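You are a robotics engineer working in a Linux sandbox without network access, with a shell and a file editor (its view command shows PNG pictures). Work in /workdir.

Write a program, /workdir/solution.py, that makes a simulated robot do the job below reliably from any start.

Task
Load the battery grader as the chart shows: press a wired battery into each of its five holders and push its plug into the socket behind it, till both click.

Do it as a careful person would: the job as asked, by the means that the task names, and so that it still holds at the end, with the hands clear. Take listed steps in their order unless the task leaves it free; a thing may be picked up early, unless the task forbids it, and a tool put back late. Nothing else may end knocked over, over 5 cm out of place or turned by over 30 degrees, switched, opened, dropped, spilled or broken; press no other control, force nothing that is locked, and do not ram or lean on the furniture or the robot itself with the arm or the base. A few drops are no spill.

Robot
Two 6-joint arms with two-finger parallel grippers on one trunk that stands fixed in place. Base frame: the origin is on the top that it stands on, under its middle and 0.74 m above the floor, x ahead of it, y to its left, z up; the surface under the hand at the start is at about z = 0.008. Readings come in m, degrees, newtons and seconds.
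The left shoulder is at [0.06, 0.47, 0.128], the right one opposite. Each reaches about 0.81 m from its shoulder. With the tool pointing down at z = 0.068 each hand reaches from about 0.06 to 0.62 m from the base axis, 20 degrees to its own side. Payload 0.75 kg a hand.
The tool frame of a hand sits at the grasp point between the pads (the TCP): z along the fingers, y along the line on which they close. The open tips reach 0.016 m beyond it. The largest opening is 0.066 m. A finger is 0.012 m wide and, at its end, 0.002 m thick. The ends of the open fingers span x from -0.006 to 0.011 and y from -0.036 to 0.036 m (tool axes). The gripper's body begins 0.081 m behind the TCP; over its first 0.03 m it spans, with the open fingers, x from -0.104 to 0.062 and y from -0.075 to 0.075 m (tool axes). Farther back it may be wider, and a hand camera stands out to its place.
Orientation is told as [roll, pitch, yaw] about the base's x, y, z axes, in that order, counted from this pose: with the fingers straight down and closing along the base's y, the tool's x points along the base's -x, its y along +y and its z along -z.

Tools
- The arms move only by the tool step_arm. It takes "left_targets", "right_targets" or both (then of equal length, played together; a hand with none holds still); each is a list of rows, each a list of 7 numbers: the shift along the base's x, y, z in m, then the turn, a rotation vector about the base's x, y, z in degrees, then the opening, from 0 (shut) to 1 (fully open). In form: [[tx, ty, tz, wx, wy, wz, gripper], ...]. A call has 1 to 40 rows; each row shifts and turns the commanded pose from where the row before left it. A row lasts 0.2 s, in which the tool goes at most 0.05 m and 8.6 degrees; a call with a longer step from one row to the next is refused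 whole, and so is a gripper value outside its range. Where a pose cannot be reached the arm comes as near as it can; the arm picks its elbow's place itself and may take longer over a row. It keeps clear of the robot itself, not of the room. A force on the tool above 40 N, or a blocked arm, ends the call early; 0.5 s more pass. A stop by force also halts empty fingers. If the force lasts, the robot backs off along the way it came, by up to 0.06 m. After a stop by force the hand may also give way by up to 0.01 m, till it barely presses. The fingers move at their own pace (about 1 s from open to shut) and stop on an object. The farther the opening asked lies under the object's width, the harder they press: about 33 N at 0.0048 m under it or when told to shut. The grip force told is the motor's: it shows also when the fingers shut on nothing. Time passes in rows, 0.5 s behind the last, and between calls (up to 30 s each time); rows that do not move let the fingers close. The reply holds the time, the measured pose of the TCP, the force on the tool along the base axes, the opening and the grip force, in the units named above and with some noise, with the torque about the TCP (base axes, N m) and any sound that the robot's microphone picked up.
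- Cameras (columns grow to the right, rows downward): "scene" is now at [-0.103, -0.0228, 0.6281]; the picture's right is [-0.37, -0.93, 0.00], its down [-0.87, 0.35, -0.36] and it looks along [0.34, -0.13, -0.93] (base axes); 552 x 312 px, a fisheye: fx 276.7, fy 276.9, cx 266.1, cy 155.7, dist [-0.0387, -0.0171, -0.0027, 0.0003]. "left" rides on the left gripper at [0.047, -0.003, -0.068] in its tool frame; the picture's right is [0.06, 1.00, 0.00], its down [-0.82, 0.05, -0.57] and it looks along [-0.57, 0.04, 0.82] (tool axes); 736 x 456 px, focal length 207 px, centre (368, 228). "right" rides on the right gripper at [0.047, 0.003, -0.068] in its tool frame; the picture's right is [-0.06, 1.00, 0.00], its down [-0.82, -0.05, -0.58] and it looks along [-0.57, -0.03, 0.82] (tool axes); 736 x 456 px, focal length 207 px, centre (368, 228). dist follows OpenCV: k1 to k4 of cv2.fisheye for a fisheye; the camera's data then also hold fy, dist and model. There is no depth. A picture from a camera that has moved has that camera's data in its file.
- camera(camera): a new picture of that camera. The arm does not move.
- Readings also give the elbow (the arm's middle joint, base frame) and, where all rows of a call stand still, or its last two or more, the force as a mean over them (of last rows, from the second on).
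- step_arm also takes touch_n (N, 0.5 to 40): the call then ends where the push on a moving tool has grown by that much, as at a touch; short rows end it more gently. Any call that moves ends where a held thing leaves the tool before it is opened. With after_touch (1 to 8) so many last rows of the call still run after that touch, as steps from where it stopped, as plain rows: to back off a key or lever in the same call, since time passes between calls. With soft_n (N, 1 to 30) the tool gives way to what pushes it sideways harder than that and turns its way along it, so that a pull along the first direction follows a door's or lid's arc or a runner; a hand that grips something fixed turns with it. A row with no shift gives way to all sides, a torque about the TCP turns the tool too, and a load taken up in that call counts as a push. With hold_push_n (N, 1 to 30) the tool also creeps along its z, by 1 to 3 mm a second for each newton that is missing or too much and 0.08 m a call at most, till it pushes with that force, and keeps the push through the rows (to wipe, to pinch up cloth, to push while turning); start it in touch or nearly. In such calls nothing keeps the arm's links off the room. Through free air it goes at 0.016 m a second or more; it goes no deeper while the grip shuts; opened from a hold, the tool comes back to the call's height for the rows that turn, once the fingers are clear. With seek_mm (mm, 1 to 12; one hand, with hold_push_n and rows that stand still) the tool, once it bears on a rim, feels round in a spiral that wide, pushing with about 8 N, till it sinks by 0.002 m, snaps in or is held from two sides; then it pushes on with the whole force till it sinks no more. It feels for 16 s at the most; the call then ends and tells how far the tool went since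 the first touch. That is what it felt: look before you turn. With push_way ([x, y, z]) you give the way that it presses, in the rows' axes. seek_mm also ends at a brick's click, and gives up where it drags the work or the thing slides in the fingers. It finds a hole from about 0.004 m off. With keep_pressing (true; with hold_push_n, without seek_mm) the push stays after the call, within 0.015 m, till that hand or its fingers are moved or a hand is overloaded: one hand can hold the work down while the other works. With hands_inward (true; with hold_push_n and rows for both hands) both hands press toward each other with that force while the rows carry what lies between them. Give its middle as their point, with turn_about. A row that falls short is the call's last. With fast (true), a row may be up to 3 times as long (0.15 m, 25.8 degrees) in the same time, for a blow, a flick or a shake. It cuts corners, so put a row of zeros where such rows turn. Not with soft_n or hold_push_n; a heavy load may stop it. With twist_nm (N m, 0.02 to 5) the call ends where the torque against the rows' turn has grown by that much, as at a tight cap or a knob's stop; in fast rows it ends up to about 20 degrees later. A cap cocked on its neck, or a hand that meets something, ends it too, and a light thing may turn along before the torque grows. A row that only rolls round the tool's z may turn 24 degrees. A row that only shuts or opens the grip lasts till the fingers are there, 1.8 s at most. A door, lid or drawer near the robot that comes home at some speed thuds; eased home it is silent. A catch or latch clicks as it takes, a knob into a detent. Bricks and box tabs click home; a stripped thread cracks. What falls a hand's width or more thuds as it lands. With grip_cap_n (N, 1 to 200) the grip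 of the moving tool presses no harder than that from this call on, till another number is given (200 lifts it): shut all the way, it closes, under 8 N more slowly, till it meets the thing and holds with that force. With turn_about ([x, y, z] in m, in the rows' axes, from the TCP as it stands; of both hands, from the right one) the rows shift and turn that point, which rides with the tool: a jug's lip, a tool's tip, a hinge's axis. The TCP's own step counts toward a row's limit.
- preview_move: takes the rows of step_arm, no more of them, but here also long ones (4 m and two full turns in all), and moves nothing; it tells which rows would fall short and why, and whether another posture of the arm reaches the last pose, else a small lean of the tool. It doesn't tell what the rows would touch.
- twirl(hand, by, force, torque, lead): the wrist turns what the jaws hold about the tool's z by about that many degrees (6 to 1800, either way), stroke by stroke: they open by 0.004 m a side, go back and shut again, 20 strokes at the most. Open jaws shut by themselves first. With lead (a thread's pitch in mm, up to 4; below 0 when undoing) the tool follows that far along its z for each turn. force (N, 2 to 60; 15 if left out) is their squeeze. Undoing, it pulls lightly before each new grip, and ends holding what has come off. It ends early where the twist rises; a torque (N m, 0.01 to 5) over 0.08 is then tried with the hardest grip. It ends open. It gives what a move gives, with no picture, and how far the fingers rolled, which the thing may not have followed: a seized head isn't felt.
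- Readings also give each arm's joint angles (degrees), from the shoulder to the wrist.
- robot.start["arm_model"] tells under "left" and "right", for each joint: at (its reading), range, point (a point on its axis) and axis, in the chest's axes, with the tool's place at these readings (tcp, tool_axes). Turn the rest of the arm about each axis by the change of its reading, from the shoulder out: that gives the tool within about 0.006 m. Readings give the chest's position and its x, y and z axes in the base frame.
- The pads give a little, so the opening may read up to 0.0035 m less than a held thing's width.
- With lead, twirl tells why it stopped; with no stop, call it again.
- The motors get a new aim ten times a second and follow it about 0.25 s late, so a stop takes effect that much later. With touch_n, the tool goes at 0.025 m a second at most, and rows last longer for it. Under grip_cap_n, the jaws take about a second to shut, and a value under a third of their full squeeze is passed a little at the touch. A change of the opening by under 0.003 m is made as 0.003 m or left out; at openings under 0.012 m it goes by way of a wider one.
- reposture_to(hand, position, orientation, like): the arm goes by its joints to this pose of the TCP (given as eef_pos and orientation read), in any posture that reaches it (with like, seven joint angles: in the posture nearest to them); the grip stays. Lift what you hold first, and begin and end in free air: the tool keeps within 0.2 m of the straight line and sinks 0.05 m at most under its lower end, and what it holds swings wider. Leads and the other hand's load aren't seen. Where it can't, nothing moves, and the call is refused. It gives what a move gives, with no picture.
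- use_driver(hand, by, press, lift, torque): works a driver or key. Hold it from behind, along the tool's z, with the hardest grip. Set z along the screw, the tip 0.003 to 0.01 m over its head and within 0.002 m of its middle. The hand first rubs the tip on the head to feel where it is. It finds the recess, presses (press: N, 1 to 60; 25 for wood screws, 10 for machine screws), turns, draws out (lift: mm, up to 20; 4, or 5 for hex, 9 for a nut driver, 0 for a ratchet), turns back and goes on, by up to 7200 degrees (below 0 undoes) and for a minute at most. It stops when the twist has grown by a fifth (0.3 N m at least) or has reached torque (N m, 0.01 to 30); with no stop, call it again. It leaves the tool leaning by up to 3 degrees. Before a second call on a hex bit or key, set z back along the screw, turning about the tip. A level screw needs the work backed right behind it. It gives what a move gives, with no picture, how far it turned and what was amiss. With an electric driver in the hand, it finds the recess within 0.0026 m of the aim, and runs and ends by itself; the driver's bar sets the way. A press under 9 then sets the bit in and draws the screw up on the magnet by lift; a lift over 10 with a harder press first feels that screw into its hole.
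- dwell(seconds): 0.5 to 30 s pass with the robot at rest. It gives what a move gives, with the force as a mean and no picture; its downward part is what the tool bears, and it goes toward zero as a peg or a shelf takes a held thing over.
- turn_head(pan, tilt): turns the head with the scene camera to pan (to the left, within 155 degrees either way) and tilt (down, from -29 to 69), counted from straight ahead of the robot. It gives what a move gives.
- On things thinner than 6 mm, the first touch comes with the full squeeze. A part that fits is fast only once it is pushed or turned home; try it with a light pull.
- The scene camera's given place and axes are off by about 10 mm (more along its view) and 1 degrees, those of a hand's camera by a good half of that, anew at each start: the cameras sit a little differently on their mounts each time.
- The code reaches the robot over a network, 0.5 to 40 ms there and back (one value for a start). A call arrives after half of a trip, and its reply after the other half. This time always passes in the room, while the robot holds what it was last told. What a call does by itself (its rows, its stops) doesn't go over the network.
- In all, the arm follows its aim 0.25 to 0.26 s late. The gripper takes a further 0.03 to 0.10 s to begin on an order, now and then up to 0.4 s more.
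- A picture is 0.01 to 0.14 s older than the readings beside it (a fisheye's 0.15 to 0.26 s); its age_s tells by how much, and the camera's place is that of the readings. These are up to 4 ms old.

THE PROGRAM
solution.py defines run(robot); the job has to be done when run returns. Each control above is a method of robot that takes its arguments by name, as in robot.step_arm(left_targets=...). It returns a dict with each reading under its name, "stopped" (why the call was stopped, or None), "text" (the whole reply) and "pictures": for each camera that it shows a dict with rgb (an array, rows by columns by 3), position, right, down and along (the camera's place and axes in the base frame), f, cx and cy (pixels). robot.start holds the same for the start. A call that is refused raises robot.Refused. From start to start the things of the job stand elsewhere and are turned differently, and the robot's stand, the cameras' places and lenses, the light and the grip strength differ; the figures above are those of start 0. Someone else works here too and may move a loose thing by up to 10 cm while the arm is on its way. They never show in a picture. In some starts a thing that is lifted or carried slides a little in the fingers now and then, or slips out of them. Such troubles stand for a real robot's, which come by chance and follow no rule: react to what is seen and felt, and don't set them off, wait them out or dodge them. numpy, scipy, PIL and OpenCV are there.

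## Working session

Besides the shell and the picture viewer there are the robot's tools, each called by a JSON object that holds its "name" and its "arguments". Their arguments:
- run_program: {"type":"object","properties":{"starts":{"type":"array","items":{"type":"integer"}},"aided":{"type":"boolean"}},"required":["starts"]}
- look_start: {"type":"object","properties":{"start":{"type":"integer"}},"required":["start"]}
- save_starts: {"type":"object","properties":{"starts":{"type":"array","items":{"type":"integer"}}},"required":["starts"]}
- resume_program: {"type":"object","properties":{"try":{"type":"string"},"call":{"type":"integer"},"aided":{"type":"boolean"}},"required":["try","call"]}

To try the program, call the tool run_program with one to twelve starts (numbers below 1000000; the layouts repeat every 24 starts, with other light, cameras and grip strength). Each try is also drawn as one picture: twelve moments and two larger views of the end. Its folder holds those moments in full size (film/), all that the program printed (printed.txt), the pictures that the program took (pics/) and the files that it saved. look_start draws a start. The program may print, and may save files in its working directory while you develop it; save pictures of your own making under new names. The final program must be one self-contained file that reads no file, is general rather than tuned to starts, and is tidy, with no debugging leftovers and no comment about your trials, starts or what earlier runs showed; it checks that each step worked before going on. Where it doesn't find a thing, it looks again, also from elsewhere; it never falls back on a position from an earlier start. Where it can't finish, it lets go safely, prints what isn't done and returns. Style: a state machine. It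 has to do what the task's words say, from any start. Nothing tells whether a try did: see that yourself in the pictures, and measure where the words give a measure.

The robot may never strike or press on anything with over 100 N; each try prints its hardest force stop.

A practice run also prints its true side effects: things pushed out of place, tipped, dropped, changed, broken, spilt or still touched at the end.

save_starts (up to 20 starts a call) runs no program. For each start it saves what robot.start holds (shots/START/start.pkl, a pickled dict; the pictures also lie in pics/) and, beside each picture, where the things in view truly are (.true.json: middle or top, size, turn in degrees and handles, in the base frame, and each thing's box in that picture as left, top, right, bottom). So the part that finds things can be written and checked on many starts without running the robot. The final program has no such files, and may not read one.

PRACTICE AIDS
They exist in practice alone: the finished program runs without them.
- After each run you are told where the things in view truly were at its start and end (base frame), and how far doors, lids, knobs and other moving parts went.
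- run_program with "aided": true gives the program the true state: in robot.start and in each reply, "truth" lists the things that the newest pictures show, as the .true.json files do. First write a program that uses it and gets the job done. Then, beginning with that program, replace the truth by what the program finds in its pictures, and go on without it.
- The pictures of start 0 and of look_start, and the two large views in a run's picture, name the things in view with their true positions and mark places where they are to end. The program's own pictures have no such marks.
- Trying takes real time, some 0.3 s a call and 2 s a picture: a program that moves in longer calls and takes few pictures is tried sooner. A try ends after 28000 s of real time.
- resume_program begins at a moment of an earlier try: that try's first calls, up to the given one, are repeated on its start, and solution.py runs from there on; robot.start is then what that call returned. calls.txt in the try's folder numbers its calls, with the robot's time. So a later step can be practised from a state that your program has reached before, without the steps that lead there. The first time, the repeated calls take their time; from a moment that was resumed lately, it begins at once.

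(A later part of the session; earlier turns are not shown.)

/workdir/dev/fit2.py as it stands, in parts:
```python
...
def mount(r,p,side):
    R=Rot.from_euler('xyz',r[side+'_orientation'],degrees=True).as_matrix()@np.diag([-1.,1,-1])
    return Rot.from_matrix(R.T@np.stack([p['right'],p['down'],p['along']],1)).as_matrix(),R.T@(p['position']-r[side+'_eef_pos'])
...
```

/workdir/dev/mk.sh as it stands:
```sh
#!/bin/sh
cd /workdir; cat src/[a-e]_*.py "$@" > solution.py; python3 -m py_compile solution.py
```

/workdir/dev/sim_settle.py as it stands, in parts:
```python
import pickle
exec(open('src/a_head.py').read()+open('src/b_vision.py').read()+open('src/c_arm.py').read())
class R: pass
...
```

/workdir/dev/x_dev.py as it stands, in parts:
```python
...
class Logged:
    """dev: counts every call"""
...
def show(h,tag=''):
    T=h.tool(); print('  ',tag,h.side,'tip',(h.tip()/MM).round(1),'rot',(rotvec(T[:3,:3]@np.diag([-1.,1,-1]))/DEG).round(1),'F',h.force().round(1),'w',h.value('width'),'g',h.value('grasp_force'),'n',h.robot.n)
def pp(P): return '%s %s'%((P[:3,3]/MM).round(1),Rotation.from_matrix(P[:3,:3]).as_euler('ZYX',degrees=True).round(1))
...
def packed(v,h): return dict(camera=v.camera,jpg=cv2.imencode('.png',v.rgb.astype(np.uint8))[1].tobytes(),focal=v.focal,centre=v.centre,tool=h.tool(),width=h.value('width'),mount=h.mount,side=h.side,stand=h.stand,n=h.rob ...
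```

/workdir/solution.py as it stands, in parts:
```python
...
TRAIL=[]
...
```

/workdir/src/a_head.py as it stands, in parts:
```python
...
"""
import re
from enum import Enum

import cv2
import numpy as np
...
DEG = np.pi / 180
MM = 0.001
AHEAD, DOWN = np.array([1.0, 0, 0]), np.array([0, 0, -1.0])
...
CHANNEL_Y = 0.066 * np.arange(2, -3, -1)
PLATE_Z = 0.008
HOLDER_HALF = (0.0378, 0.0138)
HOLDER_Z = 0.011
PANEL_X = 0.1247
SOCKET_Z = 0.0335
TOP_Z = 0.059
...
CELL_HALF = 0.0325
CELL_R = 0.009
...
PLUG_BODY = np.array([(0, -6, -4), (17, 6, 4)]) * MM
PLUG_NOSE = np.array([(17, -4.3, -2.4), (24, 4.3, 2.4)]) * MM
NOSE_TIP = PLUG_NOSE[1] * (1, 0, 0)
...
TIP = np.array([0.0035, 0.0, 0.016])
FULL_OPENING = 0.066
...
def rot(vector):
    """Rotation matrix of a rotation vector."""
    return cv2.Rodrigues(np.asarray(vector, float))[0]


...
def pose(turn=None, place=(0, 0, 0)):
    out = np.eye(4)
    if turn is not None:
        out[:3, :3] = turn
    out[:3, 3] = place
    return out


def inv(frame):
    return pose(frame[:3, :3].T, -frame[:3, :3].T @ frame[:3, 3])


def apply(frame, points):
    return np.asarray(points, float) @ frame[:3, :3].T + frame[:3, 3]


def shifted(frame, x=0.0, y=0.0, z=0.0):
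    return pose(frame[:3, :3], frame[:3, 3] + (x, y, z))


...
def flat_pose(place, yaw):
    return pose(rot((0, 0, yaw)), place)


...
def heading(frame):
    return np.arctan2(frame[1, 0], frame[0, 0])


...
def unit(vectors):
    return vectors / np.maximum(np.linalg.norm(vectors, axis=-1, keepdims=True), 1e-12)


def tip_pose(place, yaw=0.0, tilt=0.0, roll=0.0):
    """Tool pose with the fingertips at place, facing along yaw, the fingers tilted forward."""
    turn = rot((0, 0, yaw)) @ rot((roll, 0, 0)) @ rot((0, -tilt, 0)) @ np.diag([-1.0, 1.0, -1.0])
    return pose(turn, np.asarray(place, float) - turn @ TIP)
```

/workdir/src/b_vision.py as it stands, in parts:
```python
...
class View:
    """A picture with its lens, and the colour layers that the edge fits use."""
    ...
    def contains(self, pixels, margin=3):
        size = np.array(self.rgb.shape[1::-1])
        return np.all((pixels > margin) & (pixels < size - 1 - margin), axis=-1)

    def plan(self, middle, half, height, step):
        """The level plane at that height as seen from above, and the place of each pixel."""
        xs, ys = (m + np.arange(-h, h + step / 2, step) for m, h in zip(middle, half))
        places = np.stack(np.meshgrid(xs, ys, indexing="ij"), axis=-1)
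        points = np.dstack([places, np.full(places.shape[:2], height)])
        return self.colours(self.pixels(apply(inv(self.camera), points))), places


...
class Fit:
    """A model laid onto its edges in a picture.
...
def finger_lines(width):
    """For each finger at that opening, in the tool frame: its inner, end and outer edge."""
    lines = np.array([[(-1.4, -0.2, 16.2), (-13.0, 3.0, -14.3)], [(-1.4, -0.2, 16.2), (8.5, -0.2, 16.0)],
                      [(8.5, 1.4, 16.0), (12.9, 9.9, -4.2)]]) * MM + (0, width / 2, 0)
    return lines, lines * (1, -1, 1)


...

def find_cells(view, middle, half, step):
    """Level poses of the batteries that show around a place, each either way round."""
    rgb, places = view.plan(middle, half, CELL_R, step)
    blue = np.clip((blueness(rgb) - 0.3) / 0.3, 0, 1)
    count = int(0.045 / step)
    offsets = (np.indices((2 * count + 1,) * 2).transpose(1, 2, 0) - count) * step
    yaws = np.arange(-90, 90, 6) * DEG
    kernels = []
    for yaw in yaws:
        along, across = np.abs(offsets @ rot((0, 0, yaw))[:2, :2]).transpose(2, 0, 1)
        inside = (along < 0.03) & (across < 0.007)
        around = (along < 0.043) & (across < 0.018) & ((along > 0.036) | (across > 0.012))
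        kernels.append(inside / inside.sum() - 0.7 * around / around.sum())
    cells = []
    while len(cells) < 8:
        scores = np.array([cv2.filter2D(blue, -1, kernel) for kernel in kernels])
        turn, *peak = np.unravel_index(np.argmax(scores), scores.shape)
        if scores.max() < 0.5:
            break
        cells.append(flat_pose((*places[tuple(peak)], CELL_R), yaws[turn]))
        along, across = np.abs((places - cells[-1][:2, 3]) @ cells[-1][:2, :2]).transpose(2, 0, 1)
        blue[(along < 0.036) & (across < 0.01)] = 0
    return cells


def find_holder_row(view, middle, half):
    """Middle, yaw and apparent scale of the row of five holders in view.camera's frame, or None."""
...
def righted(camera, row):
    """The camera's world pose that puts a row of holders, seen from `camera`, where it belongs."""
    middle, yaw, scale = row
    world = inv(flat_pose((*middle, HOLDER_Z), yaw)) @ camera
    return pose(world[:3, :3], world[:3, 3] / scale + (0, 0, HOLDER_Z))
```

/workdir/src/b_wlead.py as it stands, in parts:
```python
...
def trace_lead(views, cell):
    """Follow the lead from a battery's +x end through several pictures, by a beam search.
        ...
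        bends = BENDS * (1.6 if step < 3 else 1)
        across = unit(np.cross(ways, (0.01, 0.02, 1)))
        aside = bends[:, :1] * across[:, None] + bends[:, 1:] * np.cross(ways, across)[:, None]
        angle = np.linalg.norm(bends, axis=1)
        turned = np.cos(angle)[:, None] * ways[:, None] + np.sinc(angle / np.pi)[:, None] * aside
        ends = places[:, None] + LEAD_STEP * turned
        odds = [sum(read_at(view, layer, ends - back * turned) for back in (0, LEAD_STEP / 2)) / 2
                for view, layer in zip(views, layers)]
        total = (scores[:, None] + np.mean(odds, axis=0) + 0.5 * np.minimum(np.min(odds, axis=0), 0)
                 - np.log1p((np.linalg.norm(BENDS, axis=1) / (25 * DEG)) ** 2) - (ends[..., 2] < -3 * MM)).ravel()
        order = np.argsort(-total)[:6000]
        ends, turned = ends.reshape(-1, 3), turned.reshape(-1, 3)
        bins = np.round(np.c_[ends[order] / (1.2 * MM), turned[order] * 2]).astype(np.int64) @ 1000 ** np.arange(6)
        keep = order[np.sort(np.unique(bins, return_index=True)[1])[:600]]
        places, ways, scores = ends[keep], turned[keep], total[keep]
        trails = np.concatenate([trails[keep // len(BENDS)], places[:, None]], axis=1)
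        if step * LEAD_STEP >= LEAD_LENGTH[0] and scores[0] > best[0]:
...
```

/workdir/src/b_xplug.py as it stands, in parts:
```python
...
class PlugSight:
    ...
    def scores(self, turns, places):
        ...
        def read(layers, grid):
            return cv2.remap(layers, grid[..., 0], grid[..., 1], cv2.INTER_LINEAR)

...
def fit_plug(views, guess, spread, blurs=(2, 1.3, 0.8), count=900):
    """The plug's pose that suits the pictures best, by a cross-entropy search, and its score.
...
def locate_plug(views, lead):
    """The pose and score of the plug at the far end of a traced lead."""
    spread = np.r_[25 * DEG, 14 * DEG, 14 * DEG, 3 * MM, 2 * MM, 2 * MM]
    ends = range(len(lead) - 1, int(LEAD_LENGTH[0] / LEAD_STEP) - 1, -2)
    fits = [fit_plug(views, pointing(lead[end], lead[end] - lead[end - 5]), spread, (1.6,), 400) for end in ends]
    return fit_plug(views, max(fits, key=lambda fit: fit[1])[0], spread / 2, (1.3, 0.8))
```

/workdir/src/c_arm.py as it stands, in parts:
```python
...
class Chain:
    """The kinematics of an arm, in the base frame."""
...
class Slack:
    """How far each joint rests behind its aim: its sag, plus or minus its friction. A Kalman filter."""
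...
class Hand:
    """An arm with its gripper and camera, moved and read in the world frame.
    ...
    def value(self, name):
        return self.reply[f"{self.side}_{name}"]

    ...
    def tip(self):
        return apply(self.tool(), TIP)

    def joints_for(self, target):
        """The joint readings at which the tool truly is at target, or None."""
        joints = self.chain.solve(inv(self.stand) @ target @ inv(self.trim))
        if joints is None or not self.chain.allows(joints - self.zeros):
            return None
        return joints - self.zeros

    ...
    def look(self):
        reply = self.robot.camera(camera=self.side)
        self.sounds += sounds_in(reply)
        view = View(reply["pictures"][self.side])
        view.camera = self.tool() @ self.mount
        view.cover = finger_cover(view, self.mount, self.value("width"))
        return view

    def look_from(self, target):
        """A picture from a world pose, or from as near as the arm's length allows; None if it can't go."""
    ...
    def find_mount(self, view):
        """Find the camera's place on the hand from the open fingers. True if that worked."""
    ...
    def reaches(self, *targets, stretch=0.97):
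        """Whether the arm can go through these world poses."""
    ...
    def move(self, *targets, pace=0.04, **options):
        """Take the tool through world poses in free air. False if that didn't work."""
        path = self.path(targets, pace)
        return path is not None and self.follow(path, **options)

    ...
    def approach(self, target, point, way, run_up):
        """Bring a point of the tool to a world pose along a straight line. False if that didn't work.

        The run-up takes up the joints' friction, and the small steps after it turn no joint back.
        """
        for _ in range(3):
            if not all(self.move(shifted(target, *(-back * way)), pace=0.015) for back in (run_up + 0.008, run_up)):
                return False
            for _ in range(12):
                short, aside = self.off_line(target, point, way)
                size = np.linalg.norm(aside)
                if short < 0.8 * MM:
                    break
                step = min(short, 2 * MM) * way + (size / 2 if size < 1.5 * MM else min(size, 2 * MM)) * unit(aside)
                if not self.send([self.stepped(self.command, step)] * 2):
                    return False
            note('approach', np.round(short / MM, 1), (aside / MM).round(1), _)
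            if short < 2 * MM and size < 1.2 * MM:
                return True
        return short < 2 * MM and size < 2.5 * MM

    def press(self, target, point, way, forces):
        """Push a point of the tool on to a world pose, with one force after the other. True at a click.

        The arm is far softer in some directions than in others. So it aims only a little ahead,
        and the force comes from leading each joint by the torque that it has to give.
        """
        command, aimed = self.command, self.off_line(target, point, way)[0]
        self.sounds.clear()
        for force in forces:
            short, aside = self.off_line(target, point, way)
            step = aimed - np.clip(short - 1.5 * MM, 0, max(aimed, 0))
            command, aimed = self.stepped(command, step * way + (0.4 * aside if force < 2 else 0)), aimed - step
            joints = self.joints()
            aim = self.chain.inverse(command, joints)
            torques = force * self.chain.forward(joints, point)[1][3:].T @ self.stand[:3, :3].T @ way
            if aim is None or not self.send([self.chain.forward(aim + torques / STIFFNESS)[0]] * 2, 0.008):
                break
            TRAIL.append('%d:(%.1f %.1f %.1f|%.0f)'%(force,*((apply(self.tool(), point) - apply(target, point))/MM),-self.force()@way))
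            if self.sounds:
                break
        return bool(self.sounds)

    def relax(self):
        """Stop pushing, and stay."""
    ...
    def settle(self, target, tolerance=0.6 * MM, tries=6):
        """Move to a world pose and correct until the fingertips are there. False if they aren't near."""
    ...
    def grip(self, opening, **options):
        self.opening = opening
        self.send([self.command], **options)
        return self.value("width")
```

View /tmp/m.png

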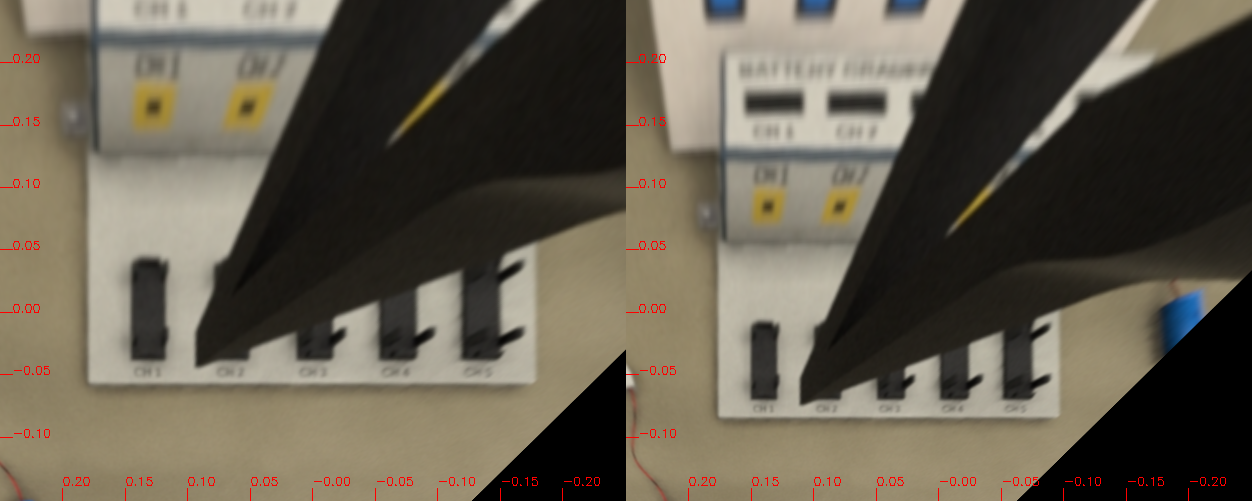

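```bash
cd /workdir && python3 - <<'EOF'
p='src/a_head.py'; s=open(p).read()
s=s.replace("import re\nfrom enum import Enum\n","import re\nfrom collections import Counter\nfrom enum import Enum\n")
s=s.replace("PLATE_Z = 0.008\n","GRADER_X, GRADER_HALF_Y = (-0.057, 0.205), 0.179\nPLATE_Z = 0.008\n")
s+='''

def distance(a, b):
    """How far apart two poses are, seen from above."""
    return np.linalg.norm(a[:2, 3] - b[:2, 3])


def seat_pose(channel):
    """The pose of a battery that is home."""
    return flat_pose((0, CHANNEL_Y[channel], HOLDER_Z + CELL_R), 0)


def socket_pose(channel):
    """The pose of a plug that is home."""
    return flat_pose((PANEL_X - PLUG_BODY[1, 0], CHANNEL_Y[channel], SOCKET_Z), 0)


def ground(points, margin=0.0):
    """The height of the bench or of the loaded grader under world points, its parts grown by a margin."""
    x, y = points[..., 0], np.abs(points[..., 1])
    grader = (x > GRADER_X[0] - margin) & (x < GRADER_X[1] + margin) & (y < GRADER_HALF_Y + margin)
    holder = (np.abs(x) < HOLDER_HALF[0] + margin) & (np.abs(y[..., None] - CHANNEL_Y).min(axis=-1) < HOLDER_HALF[1] + margin)
    return grader * np.select([x > PANEL_X - margin, holder], [TOP_Z, HOLDER_Z + 2 * CELL_R], PLATE_Z)
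'''
open(p,'w').write(s)

p='src/b_vision.py'; s=open(p).read()
s=s.replace('''    def plan(self, middle, half''','''    def shows(self, points):
        """Which world points lie in the picture and not behind the fingers."""
        pixels = self.pixels(apply(inv(self.camera), points))
        inside = self.contains(pixels)
        columns, rows = np.moveaxis((pixels * inside[..., None]).astype(int), -1, 0)
        return inside & ~self.cover[rows, columns]

    def plan(self, middle, half''')
s=s.replace('''def find_cells(view, middle, half, step):''','''def find_cells(view, middle, half, step, height=CELL_R):''').replace("view.plan(middle, half, CELL_R, step)","view.plan(middle, half, height, step)").replace("(*places[tuple(peak)], CELL_R)","(*places[tuple(peak)], height)")
open(p,'w').write(s)

p='src/b_wlead.py'; s=open(p).read()
s=s.replace('''total = (scores[:, None] + np.mean(odds, axis=0) + 0.5 * np.minimum(np.min(odds, axis=0), 0)''','''mean = np.sum(odds, axis=0) / np.maximum(np.count_nonzero(odds, axis=0), 2)
        total = (scores[:, None] + mean + 0.5 * np.minimum(np.min(odds, axis=0), 0)''')
open(p,'w').write(s)
EOF
cp src/e_job.py /tmp/e_job_old.py
cat > src/e_job.py <<'EOF'

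# ---------------------------------------------------------------------------- the job

State = Enum("State", "FIND_GRADER CALIBRATE PLAN SURVEY INSPECT CHOOSE FETCH PICK_CELL CARRY_CELL PRESS_CELL "
                      "FIND_PLUG PICK_PLUG CARRY_PLUG TOUCH_PANEL PUSH_PLUG CHECK FINISH")
SIDES = {"left": 1, "right": -1}
CHANNELS = (0, 1, 4, 3, 2)
TRIES = 5
TRAVEL_Z = 0.16
LIFT = 0.19
CELL_GRIP, PLUG_GRIP = (0.014, 0.021), (0.009, 0.0135)
CELL_FORCES = (0, 0, 3, 7, 11, 15, 20, 25, 34)
PLUG_FORCES = (0, 0, 1, 3, 6, 10, 13, 16, 19, 22, 34)
# The battery's way down: how far behind and over its seat it is, and its pitch in degrees.
LAYING = ((0.055, 0.18, 15), (0.055, 0.15, 15), (0.028, 0.125, 15), (0.003, 0.085, 10), (-0.003, 0.045, 0), (0, 0.025, 0))
# Where to look at a place from: the fingertips' x and y from it and their height, yaw and tilt in degrees.
HIGH = ((0.10, 0.05, 0.15, 0, 10), (0.05, -0.05, 0.15, 0, 5))
STEEP = ((0.0, -0.04, 0.11, 0, 5), (0.045, 0, 0.11, 0, -5), (0.0, 0.04, 0.11, 0, 5))
SLANT = ((-0.06, -0.025, 0.12, 22, 20), (-0.07, 0, 0.14, 0, 12), (-0.06, 0.025, 0.12, -22, 20))


class Setback(Exception):
    """A step that did not work."""


def need(condition, trouble):
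    if not condition:
        raise Setback(trouble)


def pitched(frame, angle):
    """The frame with its x axis raised by that angle."""
    return frame @ pose(rot((0, -angle, 0)))


def reversed_pose(frame):
    return frame @ flat_pose((0, 0, 0), np.pi)


def squared(held):
    """A held thing's pose in the tool frame, once the pads have centred and squared it."""
    x = unit(held[:3, 0] * (1, 0, 1))
    y = np.array([0, np.sign(held[1, 1]), 0])
    return pose(np.stack([x, y, np.cross(x, y)], axis=1), held[:3, 3] * (1, 0, 1))


def clearance(tool, opening):
    """How far the lower parts of the fingers stay over the bench and the grader."""
    lines = np.concatenate(finger_lines(opening))
    points = apply(tool, np.linspace(lines[:, 0], lines[:, 1], 5))
    return np.min(points[..., 2] - ground(points, 1 * MM))


def plug_hold(plug, opening):
    """The deepest hold on a plug, in its frame, that keeps the fingers clear; None if there is none."""
    holds = (tip_pose((x * MM, 0, z * MM), 0, tilt * DEG) for z in (-4.5, -3, -1.5, 0) for x in (9, 7) for tilt in (30, 38))
    return next((hold for hold in holds if clearance(plug @ hold, opening) > -1 * MM), None)


class Battery:
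    """A battery: where the survey saw it and, once it is inspected, its pose and its lead."""

    def __init__(self, spot):
        self.spot, self.inspected = spot, False
        self.pose = self.lead = None
        self.side = "left" if spot[1, 3] > 0 else "right"

    def tail(self):
        """Where its lead ends, in its own frame."""
        return apply(inv(self.pose), self.lead[-1])

    def curled(self):
        return self.tail()[0] < 0.13

    def lies_under(self, other):
        """Whether lifting this one would drag the other: of two crossed leads, the shorter arm is on top."""
        for one, two, lead_low in ((self, other, True), (other, self, False)):
            local = apply(inv(two.pose), one.lead[2:])
            over = (np.abs(local[:, 0]) < CELL_HALF) & (np.abs(local[:, 1]) < CELL_R / 2)
            if over.any():
                return (local[over, 2].mean() < CELL_R / 2) == lead_low
        gaps = np.linalg.norm(self.lead[:, None, :2] - other.lead[:, :2], axis=2)
        mine, theirs = np.unravel_index(np.argmin(gaps), gaps.shape)
        return gaps.min() < 0.005 and theirs < mine


class Job:
    """The state machine: each state's method does one step, checks it, and names the next state."""

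    def __init__(self, robot):
        self.robot = robot
        self.hands = {side: Hand(robot, side) for side in SIDES}
        self.hand = self.hands["left"]
        self.scene_fix = None
        self.loose, self.seated, self.plugged = [], {}, set()
        self.battery = self.channel = self.plug = self.lead = self.held = None
        self.goal, self.failures, self.bad_spots = "setup", Counter(), []
        self.pushes = 0

    # Getting about.

    def rise(self, hand, height=TRAVEL_Z):
        if hand.tip()[2] < height - 0.02:
            hand.move(shifted(hand.tool(), z=height - hand.tip()[2]))

    def park(self, hand):
        """Take a hand out of the other's way and out of the scene camera's view."""
        place = apply(hand.stand, (0.28, 0.47 * SIDES[hand.side], 0.2))
        if np.linalg.norm(hand.tip() - place) > 0.03:
            self.rise(hand)
            hand.opening = FULL_OPENING
            hand.move(tip_pose(place))

    def take(self, hand):
        """Go on with this hand."""
        for other in self.hands.values():
            if other is not hand:
                self.park(other)
        self.hand = hand

    def holds(self, widths):
        return self.hand.opening == 0 and widths[0] < self.hand.value("width") < widths[1]

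    # Looking.

    def scene(self, pan):
        """A picture of the scene camera, with the camera's place as the robot tells it."""
        self.robot.turn_head(pan=pan, tilt=68)
        view = View(self.robot.camera(camera="scene")["pictures"]["scene"])
        view.camera = view.told
        return view

    def look_at(self, place, stations):
        """Pictures of a place from those of the stations that the hand gets to."""
        self.rise(self.hand, 0.13)
        self.hand.opening = FULL_OPENING
        views = [self.hand.look_from(tip_pose((place[0] + x, place[1] + y, z), yaw * DEG, tilt * DEG))
                 for x, y, z, yaw, tilt in stations]
        return [view for view in views if view is not None]

    def new_spots(self, view, known):
        """The loose batteries in a picture that are not among the known ones."""
        taken = known + [seat_pose(channel) for channel in self.seated]
        cells = find_cells(view, (-0.08, 0), (0.33, 0.66), 2 * MM)
        return [cell for cell in cells if abs(apply(inv(self.hand.stand), cell[:3, 3])[1]) < 0.6
                and all(distance(cell, other) > 0.018 for other in taken)]

    def see_cell(self, view, guess, radius, heights):
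        """The pose of the battery that lies nearest to a guess, or None."""
        fits = []
        for height in heights:
            cells = find_cells(view, guess[:2, 3], (radius + 0.04,) * 2, 1.5 * MM, height)
            if cells:
                cell = min(cells, key=lambda cell: distance(cell, guess))
                cell = cell if cell[:3, 0] @ guess[:3, 0] > 0 else reversed_pose(cell)
                spread = [1e-4, (3 if height < 0.015 else 12) * DEG, 10 * DEG, 0.005, 0.005, 0.005]
                fits.append(Fit(view, cell_outline, view.camera, cell, spread, (8, 5, 3, 2)))
        best = max(fits, key=lambda fit: fit.count, default=None)
        return best.pose if best and best.count >= 25 else None

    def follow_lead(self, views, ends):
        """The lead from the likeliest of these battery poses, that pose and a score. Adds pictures while in doubt."""
        for more in (True, True, False):
            (lead, score), cell = max(((trace_lead(views, end), end) for end in ends), key=lambda found: found[0][1])
            unseen = sum(view.shows(lead) for view in views) < 2
            note("lead", len(views), round(score, 2), unseen.sum(), apply(inv(cell), lead[-1]).round(3))
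            if not more or score > 0.3 and unseen.sum() < 3:
                return lead, cell, score
            views += self.look_at(lead[unseen].mean(axis=0) if unseen.sum() >= 3 else cell[:3, 3], STEEP)

    def see_held_cell(self):
        """Find how the battery now lies in the hand."""
        hand = self.hand
        need(self.holds(CELL_GRIP), "the battery has slipped out")
        view = hand.look()
        hand.find_grader(view)
        spread = [1e-4, 3 * DEG, 1.5 * DEG, 0.005, 0.001, 0.003]
        fits = [Fit(view, cell_outline, hand.mount, self.held @ pose(None, (x, 0, 0)), spread, (12, 6, 3, 2))
                for x in (0, -0.008, 0.008)]
        fit = max(fits, key=lambda fit: fit.count)
        note("held cell", pp(inv(self.held) @ fit.pose), [f.count for f in fits])
        need(fit.count >= 25, "the battery is not seen between the fingers")
        self.held = fit.pose

    def see_held_plug(self):
        """Find how the plug now lies in the hand."""
        hand = self.hand
        need(self.holds(PLUG_GRIP), "the plug has slipped out")
        view = hand.look()
        hand.find_grader(view)
        spread = [1 * DEG, 4 * DEG, 1 * DEG, 1 * MM, 0.5 * MM, 1.5 * MM]
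        guesses = [shifted(self.held, x=x, z=z) for x, z in 2 * MM * np.array([(0, 0), (1, 0), (-1, 0), (0, 1), (0, -1)])]
        fits = [Fit(view, held_plug_outline, hand.mount, guess, spread, (5, 3, 2), PLUG_BODY.mean(axis=0)) for guess in guesses]
        fit = max(fits, key=lambda fit: fit.count // 3)
        note("held plug", pp(inv(self.held) @ fit.pose), [f.count for f in fits], "at", pp(inv(socket_pose(self.channel)) @ hand.tool() @ fit.pose))
        keep("held", hand.tool() @ fit.pose, [view])
        need(fit.count >= 15, "the plug is not seen between the fingers")
        self.held = fit.pose

    # Setting up.

    def find_grader(self):
        for hand in self.hands.values():
            self.park(hand)
        for pan in (0, 20, -20):
            view = self.scene(pan)
            row = find_holder_row(view, (0.28, 0), (0.3, 0.4))
            if row is not None:
                self.scene_fix = righted(view.told, row) @ inv(view.told)
                for hand in self.hands.values():
                    hand.stand = inv(flat_pose((*row[0], 0), row[1]))
                return State.CALIBRATE
        raise Setback("the grader is not in sight")

    def calibrate(self):
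        for hand in self.hands.values():
            side = SIDES[hand.side]
            self.take(hand)
            pictures = [View(self.robot.start["pictures"][hand.side])]
            for x, y, z in ((0.015, 0.10, 0.17), (0.02, 0.06, 0.21), (0.0, 0.13, 0.20), (0.04, 0.08, 0.24)):
                hand.move(tip_pose((x, side * y, z)))
                pictures.append(hand.look())
                if not any(hand.find_mount(view) for view in pictures):
                    continue
                view = pictures[-1]
                view.camera = hand.tool() @ hand.mount
                row = find_holder_row(view, (0, 0), (0.12, 0.25))
                if row is not None and hand.find_grader(view, righted(view.camera, row), (8, 5, 3, 2)):
                    break
            else:
                raise Setback(f"the {hand.side} camera does not find the grader")
            for place, yaw, tilt in (((0.02, 0.12, 0.08), -0.5, 0.3), ((0, 0.10, 0.06), 0, 0), ((0.06, 0.08, 0.06), 0, 0.6)):
                if hand.move(tip_pose(np.multiply(place, (1, side, 1)), side * yaw, tilt)):
                    hand.find_grader(hand.look(), reaches=(12, 6, 3, 2))
        return State.PLAN

    def plan(self):
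        """Batteries come first, then the plugs of curled leads, then the others; what has failed often waits."""
        unplugged = [channel for channel in CHANNELS if channel in self.seated and channel not in self.plugged]
        goals = ["battery"] * (len(self.seated) < len(CHANNELS))
        goals += sorted(unplugged, key=lambda channel: not self.seated[channel].curled())
        goals = [goal for goal in goals if self.failures[goal] < TRIES * (2 if goal == "battery" else 1)]
        if not goals:
            return State.CHECK
        self.goal = min(goals, key=lambda goal: self.failures[goal] // (TRIES if goal == "battery" else 2))
        return State.SURVEY if self.goal == "battery" else State.FIND_PLUG

    # The batteries.

    def survey(self):
        """Find the loose batteries; what is known of one that has not moved is kept."""
        for hand in self.hands.values():
            self.park(hand)
        spots = []
        for pan in (0, 35, -35):
            if len(spots) + len(self.seated) < len(CHANNELS):
                view = self.scene(pan)
                view.camera = self.scene_fix @ view.told
                spots += self.new_spots(view, spots)
        for side, x, y in [(side, x, y) for side in SIDES for x in (-0.1, 0.1) for y in (0.1, 0.35)]:
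            if not spots or self.failures["battery"] > 2 and len(spots) + len(self.seated) < len(CHANNELS):
                self.take(self.hands[side])
                for view in self.look_at((x, SIDES[side] * y), ((0, 0, 0.22, 0, 0),)):
                    spots += self.new_spots(view, spots)
        need(spots, "no loose battery is in sight")
        self.loose = [next((known for known in self.loose if distance(known.spot, spot) < 0.005
                            and abs(known.spot[:3, 0] @ spot[:3, 0]) > 0.99), Battery(spot)) for spot in spots]
        return State.INSPECT

    def inspect(self):
        """Find each new battery's pose, the end from which its lead leaves, and the lead."""
        for battery in sorted(self.loose, key=lambda battery: battery.spot[1, 3]):
            if battery.inspected:
                continue
            battery.inspected = True
            self.take(self.hands[battery.side])
            heights = (CELL_R, 0.025, TOP_Z + CELL_R) if ground(battery.spot[:3, 3], 0.04) else (CELL_R,)
            views, cell = [], None
            for stations in (HIGH, STEEP):
                if cell is None or len(views) < 2:
                    views += self.look_at(battery.spot[:3, 3], stations)
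                    cell = self.see_cell(views[-1], battery.spot, 0.05, heights) if views else None
            if cell is not None:
                lead, cell, score = self.follow_lead(views, [cell, reversed_pose(cell)])
                note("cell", pp(cell))
                keep("table", cell, views)
                if score > 0.15:
                    battery.pose, battery.lead = cell, lead
        return State.CHOOSE

    def holder_for_curled(self, battery, free):
        """The holder within reach from which a curled lead puts its plug on the most open ground."""
        def cost(channel):
            place = apply(seat_pose(channel), battery.tail())
            crowd = sum(ground(place, margin) > PLATE_Z for margin in (0.01, 0.02, 0.03, 0.04, 0.05))
            stretch = self.hands[battery.side].stretch(seat_pose(channel) @ tip_pose((0, 0, 0), 0, 15 * DEG))
            return crowd + stretch + 100 * max(stretch - 1, 0) + 3 * self.failures["holder", channel]
        return min(free, key=cost)

    def troubles_at(self, battery):
        return sum(distance(battery.pose, spot) < 0.02 for spot in self.bad_spots)

    def choose(self):
        """Choose the next battery and its holder: from the top down, from the middle out, curled leads last."""
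        known = [battery for battery in self.loose if battery.lead is not None]
        if not known:
            self.loose = []
            raise Setback("no loose battery and its lead can be made out")
        battery = min(known, key=lambda one: (self.troubles_at(one), sum(one.lies_under(two) for two in known if two is not one),
                                              one.curled(), abs(one.pose[1, 3])))
        free = [channel for channel in range(len(CHANNELS)) if channel not in self.seated]
        for other in known:
            if other is not battery and other.curled() and len(free) > 1:
                free.remove(self.holder_for_curled(other, free))
        mates = sum(other.side == battery.side and not other.curled() for other in known)
        inward = free[::SIDES[battery.side]]
        nearest = inward[:mates][::-1] + inward[mates:]
        self.channel = (self.holder_for_curled(battery, free) if battery.curled()
                        else min(nearest, key=lambda channel: self.failures["holder", channel] // 2))
        self.battery = battery
        self.loose.remove(battery)
        self.take(self.hands[battery.side])
        note("chose", pp(battery.pose), battery.tail().round(3), "->", self.channel, [(i, j) for i, a in enumerate(known) for j, b in enumerate(known) if a is not b and a.lies_under(b)])
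        self.bad_spots.append(battery.pose)
        return State.FETCH if self.troubles_at(battery) % 3 == 0 else State.PICK_CELL

    def fetch(self):
        """Draw a battery that cannot be taken where it lies to open ground, by its plug."""
        hand, lead = self.hand, self.battery.lead
        self.plug, score = locate_plug(self.look_at(lead[-1], STEEP), lead)
        need(score > 60, "the plug is not in sight")
        self.grasp_plug()
        way = apply(hand.stand, (0.42, 0.33 * SIDES[hand.side], 0)) - self.plug[:3, 3]
        way = unit(way * (1, 1, 0)) * np.clip(np.linalg.norm(way), 0.08, 0.2)
        lifted = shifted(hand.tool(), z=0.02)
        need(hand.move(lifted, shifted(lifted, *way), shifted(hand.tool(), *way[:2], 0.004), pace=0.01), "the battery is caught")
        hand.grip(0.022)
        return State.SURVEY

    def holding(self, cell, held):
        """The tool pose that has the battery at `cell`, rolled about its axis as far as the reach demands."""
        tools = [cell @ pose(rot((-SIDES[self.hand.side] * roll * DEG, 0, 0))) @ inv(held) for roll in range(0, 45, 3)]
        return next((tool for tool in tools if self.hand.stretch(tool) < 0.95), tools[-1])

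    def laying_path(self, held):
        """Tool poses that set the hanging plug on top of the grader and end just over the holder."""
        seat = seat_pose(self.channel)
        return [self.holding(pitched(shifted(seat, x=x, z=z), pitch * DEG), held) for x, z, pitch in LAYING]

    def pick_cell(self):
        hand, cell = self.hand, self.battery.pose
        self.rise(hand)
        hand.opening = 0.04
        for tilt in (15, 25, 5, -10):
            hold = tip_pose((0.002, 0, -0.003), 0, tilt * DEG)
            grasp = cell @ hold
            if hand.reaches(shifted(grasp, z=0.12), grasp, shifted(grasp, z=LIFT), *self.laying_path(inv(hold)),
                            self.holding(seat_pose(self.channel), inv(hold))):
                break
        else:
            raise Setback("the battery or its holder is out of reach")
        need(hand.move(shifted(grasp, z=0.12), shifted(grasp, z=0.04)), "the way to the battery is blocked")
        for opening in (0.034, 0.028):
            seen = self.see_cell(hand.look(), cell, 0.02, (cell[2, 3],))
            need(seen is not None and distance(seen, cell) < 0.02 and seen[:3, 0] @ cell[:3, 0] > 0.95,
                 "the battery is no longer where it was")
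            cell, hand.opening = seen, opening
            hand.settle(shifted(cell @ hold, z=0.02), 1.5 * MM, 3)
        hand.settle(cell @ hold, 1 * MM, 4)
        need(np.linalg.norm(hand.tip() - apply(cell @ hold, TIP)) < 0.005, "the fingers do not get around the battery")
        hand.grip(0)
        need(self.holds(CELL_GRIP), "the fingers missed the battery")
        self.held = squared(inv(hand.tool()) @ cell)
        return State.CARRY_CELL

    def carry_cell(self):
        """Lift the battery until its lead hangs free of all others, and bring it over its holder."""
        hand = self.hand
        path = self.laying_path(self.held)
        for poses, pace in (([shifted(hand.tool(), z=LIFT)], 0.012), (path[:1], 0.025), (path[1:], 0.015)):
            need(hand.move(*poses, pace=pace), "the way to the holder is blocked")
            need(self.holds(CELL_GRIP), "the battery has slipped out")
        return State.PRESS_CELL

    def press_cell(self):
        hand, seat = self.hand, seat_pose(self.channel)
        for _ in range(2):
            self.see_held_cell()
            hand.move(shifted(self.holding(seat, self.held), z=0.024), pace=0.015)
            self.see_held_cell()
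            target, middle = self.holding(seat, self.held), self.held[:3, 3]
            need(hand.approach(shifted(target, z=0.012), middle, DOWN, 0.008), "the battery does not get over its holder")
            if hand.press(target, middle, DOWN, CELL_FORCES):
                self.seated[self.channel] = self.battery
                self.failures["battery"] = 0
                hand.grip(0.03)
                hand.move(shifted(hand.tool(), z=0.03), pace=0.015)
                return State.PLAN
            self.failures["holder", self.channel] += 1
            hand.move(shifted(target, z=0.03), pace=0.015)
        raise Setback("the battery did not click into its holder")

    # The plugs.

    def plugging_path(self, plug, held):
        """Tool poses that swing a plug round its lead's root, unwinding the lead, to the front of its socket.

        The plug comes in a little askew, so that the lead bows away from the middle of the grader.
        """
        root = apply(seat_pose(self.channel), (CELL_HALF, 0, 0))
        side = 1 if self.channel < 3 else -1
        reach, ways = plug[:2, 3] - root[:2], np.diff(self.lead[::3], axis=0)
        yaw = np.unwrap(np.r_[0, np.arctan2(ways[:, 1], ways[:, 0]), heading(plug)])[-1]
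        bearing = np.unwrap(np.r_[0, np.arctan2(*(self.lead[3:, :2] - root[:2]).T[::-1]), np.arctan2(*reach[::-1])])[-1]
        path = []
        if plug[0, 3] < PANEL_X - 0.01 or plug[2, 3] < TOP_Z:
            for t in np.linspace(1, 0, int(max(abs(yaw), abs(bearing)) / 0.5) + 2):
                radius = 0.055 + t * (min(np.linalg.norm(reach), 0.11) - 0.055)
                place = root[:2] + radius * np.array([np.cos(t * bearing), np.sin(t * bearing)])
                path.append(flat_pose((*place, 0.065), t * yaw))
            path.insert(0, shifted(plug, *(-0.006 * plug[:2, 0]), 0.012))
        else:
            path = [pitched(flat_pose((x, root[1] + side * 0.008, z), -side * 20 * DEG), pitch * DEG)
                    for x, z, pitch in ((0.125, 0.078, 15), (0.088, 0.07, 5))]
        return [frame @ inv(held) for frame in path + [flat_pose((0.082, root[1], 0.04), 0)]]

    def find_plug(self):
        """Follow a seated battery's lead to its plug, and choose the hand for it."""
        self.channel = self.goal
        seat, socket, battery = seat_pose(self.channel), socket_pose(self.channel), self.seated[self.channel]
        hands = sorted(self.hands.values(), key=lambda hand: hand.stretch(socket @ tip_pose((0, 0, 0), 0, 30 * DEG)))
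        self.take(hands[0])
        views = (self.look_at(apply(seat, (battery.tail() + (CELL_HALF, 0, 0)) / 2), STEEP) if battery.curled()
                 else self.look_at((0.15, seat[1, 3]), SLANT))
        need(len(views) > 1, "the lead cannot be looked at")
        for stations in (None, SLANT, STEEP):
            if stations:
                views += self.look_at(self.lead[-1], stations)
            self.lead = self.follow_lead(views, [seat])[0]
            self.plug, score = locate_plug(views[-3:], self.lead)
            note("plug", len(views), pp(self.plug), round(score))
            keep("plug", self.plug, views)
            if score > 80:
                break
        need(score > 60, "the plug is not in sight")
        hold = plug_hold(self.plug, 0.02)
        need(hold is not None, "there is no room for the fingers at the plug")
        for hand in hands:
            if all(hand.stretch(tool) < 0.97 and hand.joints_for(tool) is not None
                   for tool in [self.plug @ hold] + self.plugging_path(self.plug, inv(hold))):
                self.take(hand)
                return State.PICK_PLUG
        raise Setback("the plug is out of reach")

    def grasp_plug(self):
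        hand = self.hand
        hold = plug_hold(self.plug, 0.02)
        need(hold is not None, "there is no room for the fingers at the plug")
        hand.opening = 0.03
        before = self.plug @ hold @ pose(None, (0, 0, -0.02))
        above = shifted(before, z=max(0.03, 0.11 - apply(before, TIP)[2]))
        need(hand.reaches(above, self.plug @ hold), "the plug is out of reach")
        need(hand.move(above, before), "the way to the plug is blocked")
        for gap in (0.008, 0):
            view = hand.look()
            plug, score = fit_plug([view], self.plug, np.r_[5 * DEG, 4 * DEG, 4 * DEG, 1.5 * MM, 1.5 * MM, 1.5 * MM])
            note("pregrasp", pp(plug), round(score), pp(hold))
            keep("pregrasp", plug, [view])
            need(score > 40, "the plug is no longer where it was")
            self.plug, hand.opening = plug, 0.022
            hand.settle(plug @ hold @ pose(None, (0, 0, -gap)), 1 * MM, 4)
        hand.grip(0)
        need(self.holds(PLUG_GRIP), "the fingers missed the plug")
        self.held = squared(inv(hand.tool()) @ self.plug)

    def pick_plug(self):
        self.grasp_plug()
        return State.CARRY_PLUG

    def carry_plug(self):
        need(self.hand.move(*self.plugging_path(self.plug, self.held), pace=0.012), "the way to the socket is blocked")
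        self.see_held_plug()
        self.pushes = 0
        return State.TOUCH_PANEL

    def nose_at(self, depth, height=0):
        """The tool pose that has the plug's nose that deep in the panel and that far over the socket's middle."""
        return shifted(socket_pose(self.channel), x=PLUG_BODY[1, 0] - NOSE_TIP[0] + depth, z=height) @ inv(self.held)

    def touch_panel(self):
        """A picture tells only along which ray the plug lies; a light touch over the socket tells how far."""
        hand, nose = self.hand, apply(self.held, NOSE_TIP)
        need(hand.approach(self.nose_at(-0.003, 0.005), nose, AHEAD, 0.010), "the plug does not get to the panel")
        hand.press(self.nose_at(0.005, 0.005), nose, AHEAD, (0, 0, 0, 0, 1, 2, 3), stay=True)
        self.see_held_plug()
        eye, edge = apply(hand.tool(), hand.mount[:3, 3]), apply(hand.tool() @ self.held, PLUG_NOSE[1] * (1, 0, 1))
        shift = (edge - eye) * (PANEL_X - edge[0]) / (edge - eye)[0]
        note("touch", shift / MM)
        self.held = shifted(self.held, *(hand.tool()[:3, :3].T @ shift))
        hand.relax()
        need(np.linalg.norm(shift) < 0.006, "the plug does not touch the panel where it should")
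        return State.PUSH_PLUG

    def push_plug(self):
        hand, nose = self.hand, apply(self.held, NOSE_TIP)
        need(hand.approach(self.nose_at(-0.001), nose, AHEAD, 0.012), "the plug does not get to its socket")
        self.pushes += 1
        if not hand.press(self.nose_at(0.007), nose, AHEAD, PLUG_FORCES):
            need(self.pushes < 3, "the plug did not click into its socket")
            hand.move(self.nose_at(-0.012), pace=0.01)
            self.see_held_plug()
            return State.TOUCH_PANEL
        self.plugged.add(self.channel)
        hand.grip(0.022)
        hand.move(hand.tool() @ pose(None, (0, 0, -0.03)), pace=0.015)
        return State.PLAN

    # The end, and setbacks.

    def check(self):
        return State.FINISH

    def finish(self):
        for hand in self.hands.values():
            self.park(hand)

    def let_go(self):
        """Set down what the hand holds, a battery on the bench and a plug on top of the grader, and draw back."""
        hand = self.hand
        hand.relax()
        if self.holds(CELL_GRIP):
            place = flat_pose((-0.02, 0.26 * SIDES[hand.side], CELL_R + 0.001), 0)
            self.rise(hand, LIFT)
            hand.move(*(shifted(place, x=x, z=z) @ inv(self.held) for x, z in ((0.1, LIFT), (0.08, 0.12), (0, 0.02))), pace=0.02)
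            hand.settle(place @ inv(self.held), 2 * MM, 3)
        elif self.holds(PLUG_GRIP) and self.goal != "battery":
            y = CHANNEL_Y[self.channel]
            hand.move(*(pitched(flat_pose((x, y, z), 0), pitch * DEG) @ inv(self.held)
                        for x, z, pitch in ((0.085, 0.04, 0), (0.09, 0.075, 10), (0.145, 0.076, 20))), pace=0.012)
        if hand.opening == 0:
            hand.grip(0.028)
        hand.move(hand.tool() @ pose(None, (0, 0, -0.025)), pace=0.015)
        self.rise(hand)

    def step(self, state):
        """Run one state, and give the next."""
        try:
            return getattr(self, state.name.lower())()
        except (Setback, self.robot.Refused) as trouble:
            print(f"{state.name}: {trouble}")
            self.failures[self.goal] += 1
            self.let_go()
            if self.goal == "setup":
                return State.FIND_GRADER if self.failures["setup"] < TRIES else State.FINISH
            return State.PLAN


def run(robot):
    job, state = Job(robot), State.FIND_GRADER
    while state is not None:
        state = job.step(state)
EOF
python3 - <<'EOF'
p='/workdir/src/c_arm.py'; s=open(p).read()
s=s.replace("def press(self, target, point, way, forces):","def press(self, target, point, way, forces, stay=False):")
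s=s.replace("[0]] * 2, 0.008):\n                break\n            TRAIL","[0]] * 2):\n                break\n            TRAIL")
s=s.replace("                break\n        return bool(self.sounds)\n","                break\n        if not stay:\n            self.relax()\n        return bool(self.sounds)\n")
s=s.replace("            note('approach', np.round(short / MM, 1), (aside / MM).round(1), _)\n","")
open(p,'w').write(s)
EOF
cat > dev/drv.py <<'EOF'
import copy
DATA=[]; JOB=None; SAVED={}; TRAIL=[]; STOP=None
LOG=open('log.txt','w'); _print=print
def print(*a):
    _print(*a,file=LOG); LOG.flush()
    if isinstance(a[0],str) and a[0].split(':')[0] in State.__members__ and ':' in a[0]: _print('SETBACK',JOB.robot.n,JOB.channel,*a); show(JOB.hand)
def note(*a): print('   ',*a)
def keep(tag,P,views): DATA.append((tag,P,[packed(v,JOB.hand) for v in views]))
def frozen(job,state):
    d={k:v for k,v in job.__dict__.items() if k not in('robot','hands','hand','loose','seated','battery')}
    d['bats']=([b.__dict__ for b in job.loose],{k:b.__dict__ for k,b in job.seated.items()},job.battery and job.battery.__dict__)
    hs={}
    for s,h in job.hands.items():
        e={k:v for k,v in h.__dict__.items() if k not in('robot','chain','slack','last_fit')}
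        e['reply']={k:v for k,v in h.reply.items() if k not in('pictures','truth')}
        hs[s]=(e,copy.deepcopy(h.chain.__dict__),copy.deepcopy(h.slack.__dict__))
    return pickle.dumps((state.name,d,hs,job.hand.side))
def thawed(robot,blob):
    name,d,hs,side=pickle.loads(blob); job=Job(robot); lo,se,ba=d.pop('bats'); job.__dict__.update(d); job.hands={}
    def B(e): b=Battery(e['spot']); b.__dict__.update(e); return b
    job.loose=[B(e) for e in lo]; job.seated={k:B(e) for k,e in se.items()}; job.battery=ba and B(ba)
    for s,(e,c,k) in hs.items():
        h=Hand.__new__(Hand); h.__dict__.update(e); h.robot=robot; h.chain=Chain.__new__(Chain); h.chain.__dict__.update(c); h.slack=Slack(); h.slack.__dict__.update(k); job.hands[s]=h
    job.hand=job.hands[side]; return job,State[name]
def run(robot):
    global JOB
    if 'RESUME' in globals():
        Hand.__init__=lambda s,*a:None
        JOB,state=thawed(Logged(robot,RESUME[0]),zlib.decompress(base64.b64decode(RESUME[1])))
    else: JOB,state=Job(Logged(robot)),State.FIND_GRADER
    job=JOB
    try:
        while state:
            print(state.name,job.robot.n,job.hand.side,job.channel); SAVED[job.robot.n]=frozen(job,state)
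            if STOP and STOP(job,state): break
            state=job.step(state)
    finally: pickle.dump(DATA,open('data.pkl','wb')); pickle.dump(SAVED,open('states.pkl','wb')); _print('seated',sorted(job.seated),'plugged',job.plugged)
_relax=Hand.relax
def relax(s):
    if TRAIL: note(' '.join(TRAIL)); TRAIL.clear()
    _relax(s)
Hand.relax=relax
EOF
echo "STOP=lambda job,state: state.name in ('PICK_CELL','FETCH') or sum(job.failures.values())>1" > /tmp/stop.py
dev/mk.sh dev/x_dev.py dev/drv.py /tmp/stop.py
```

```text
(no output)
```

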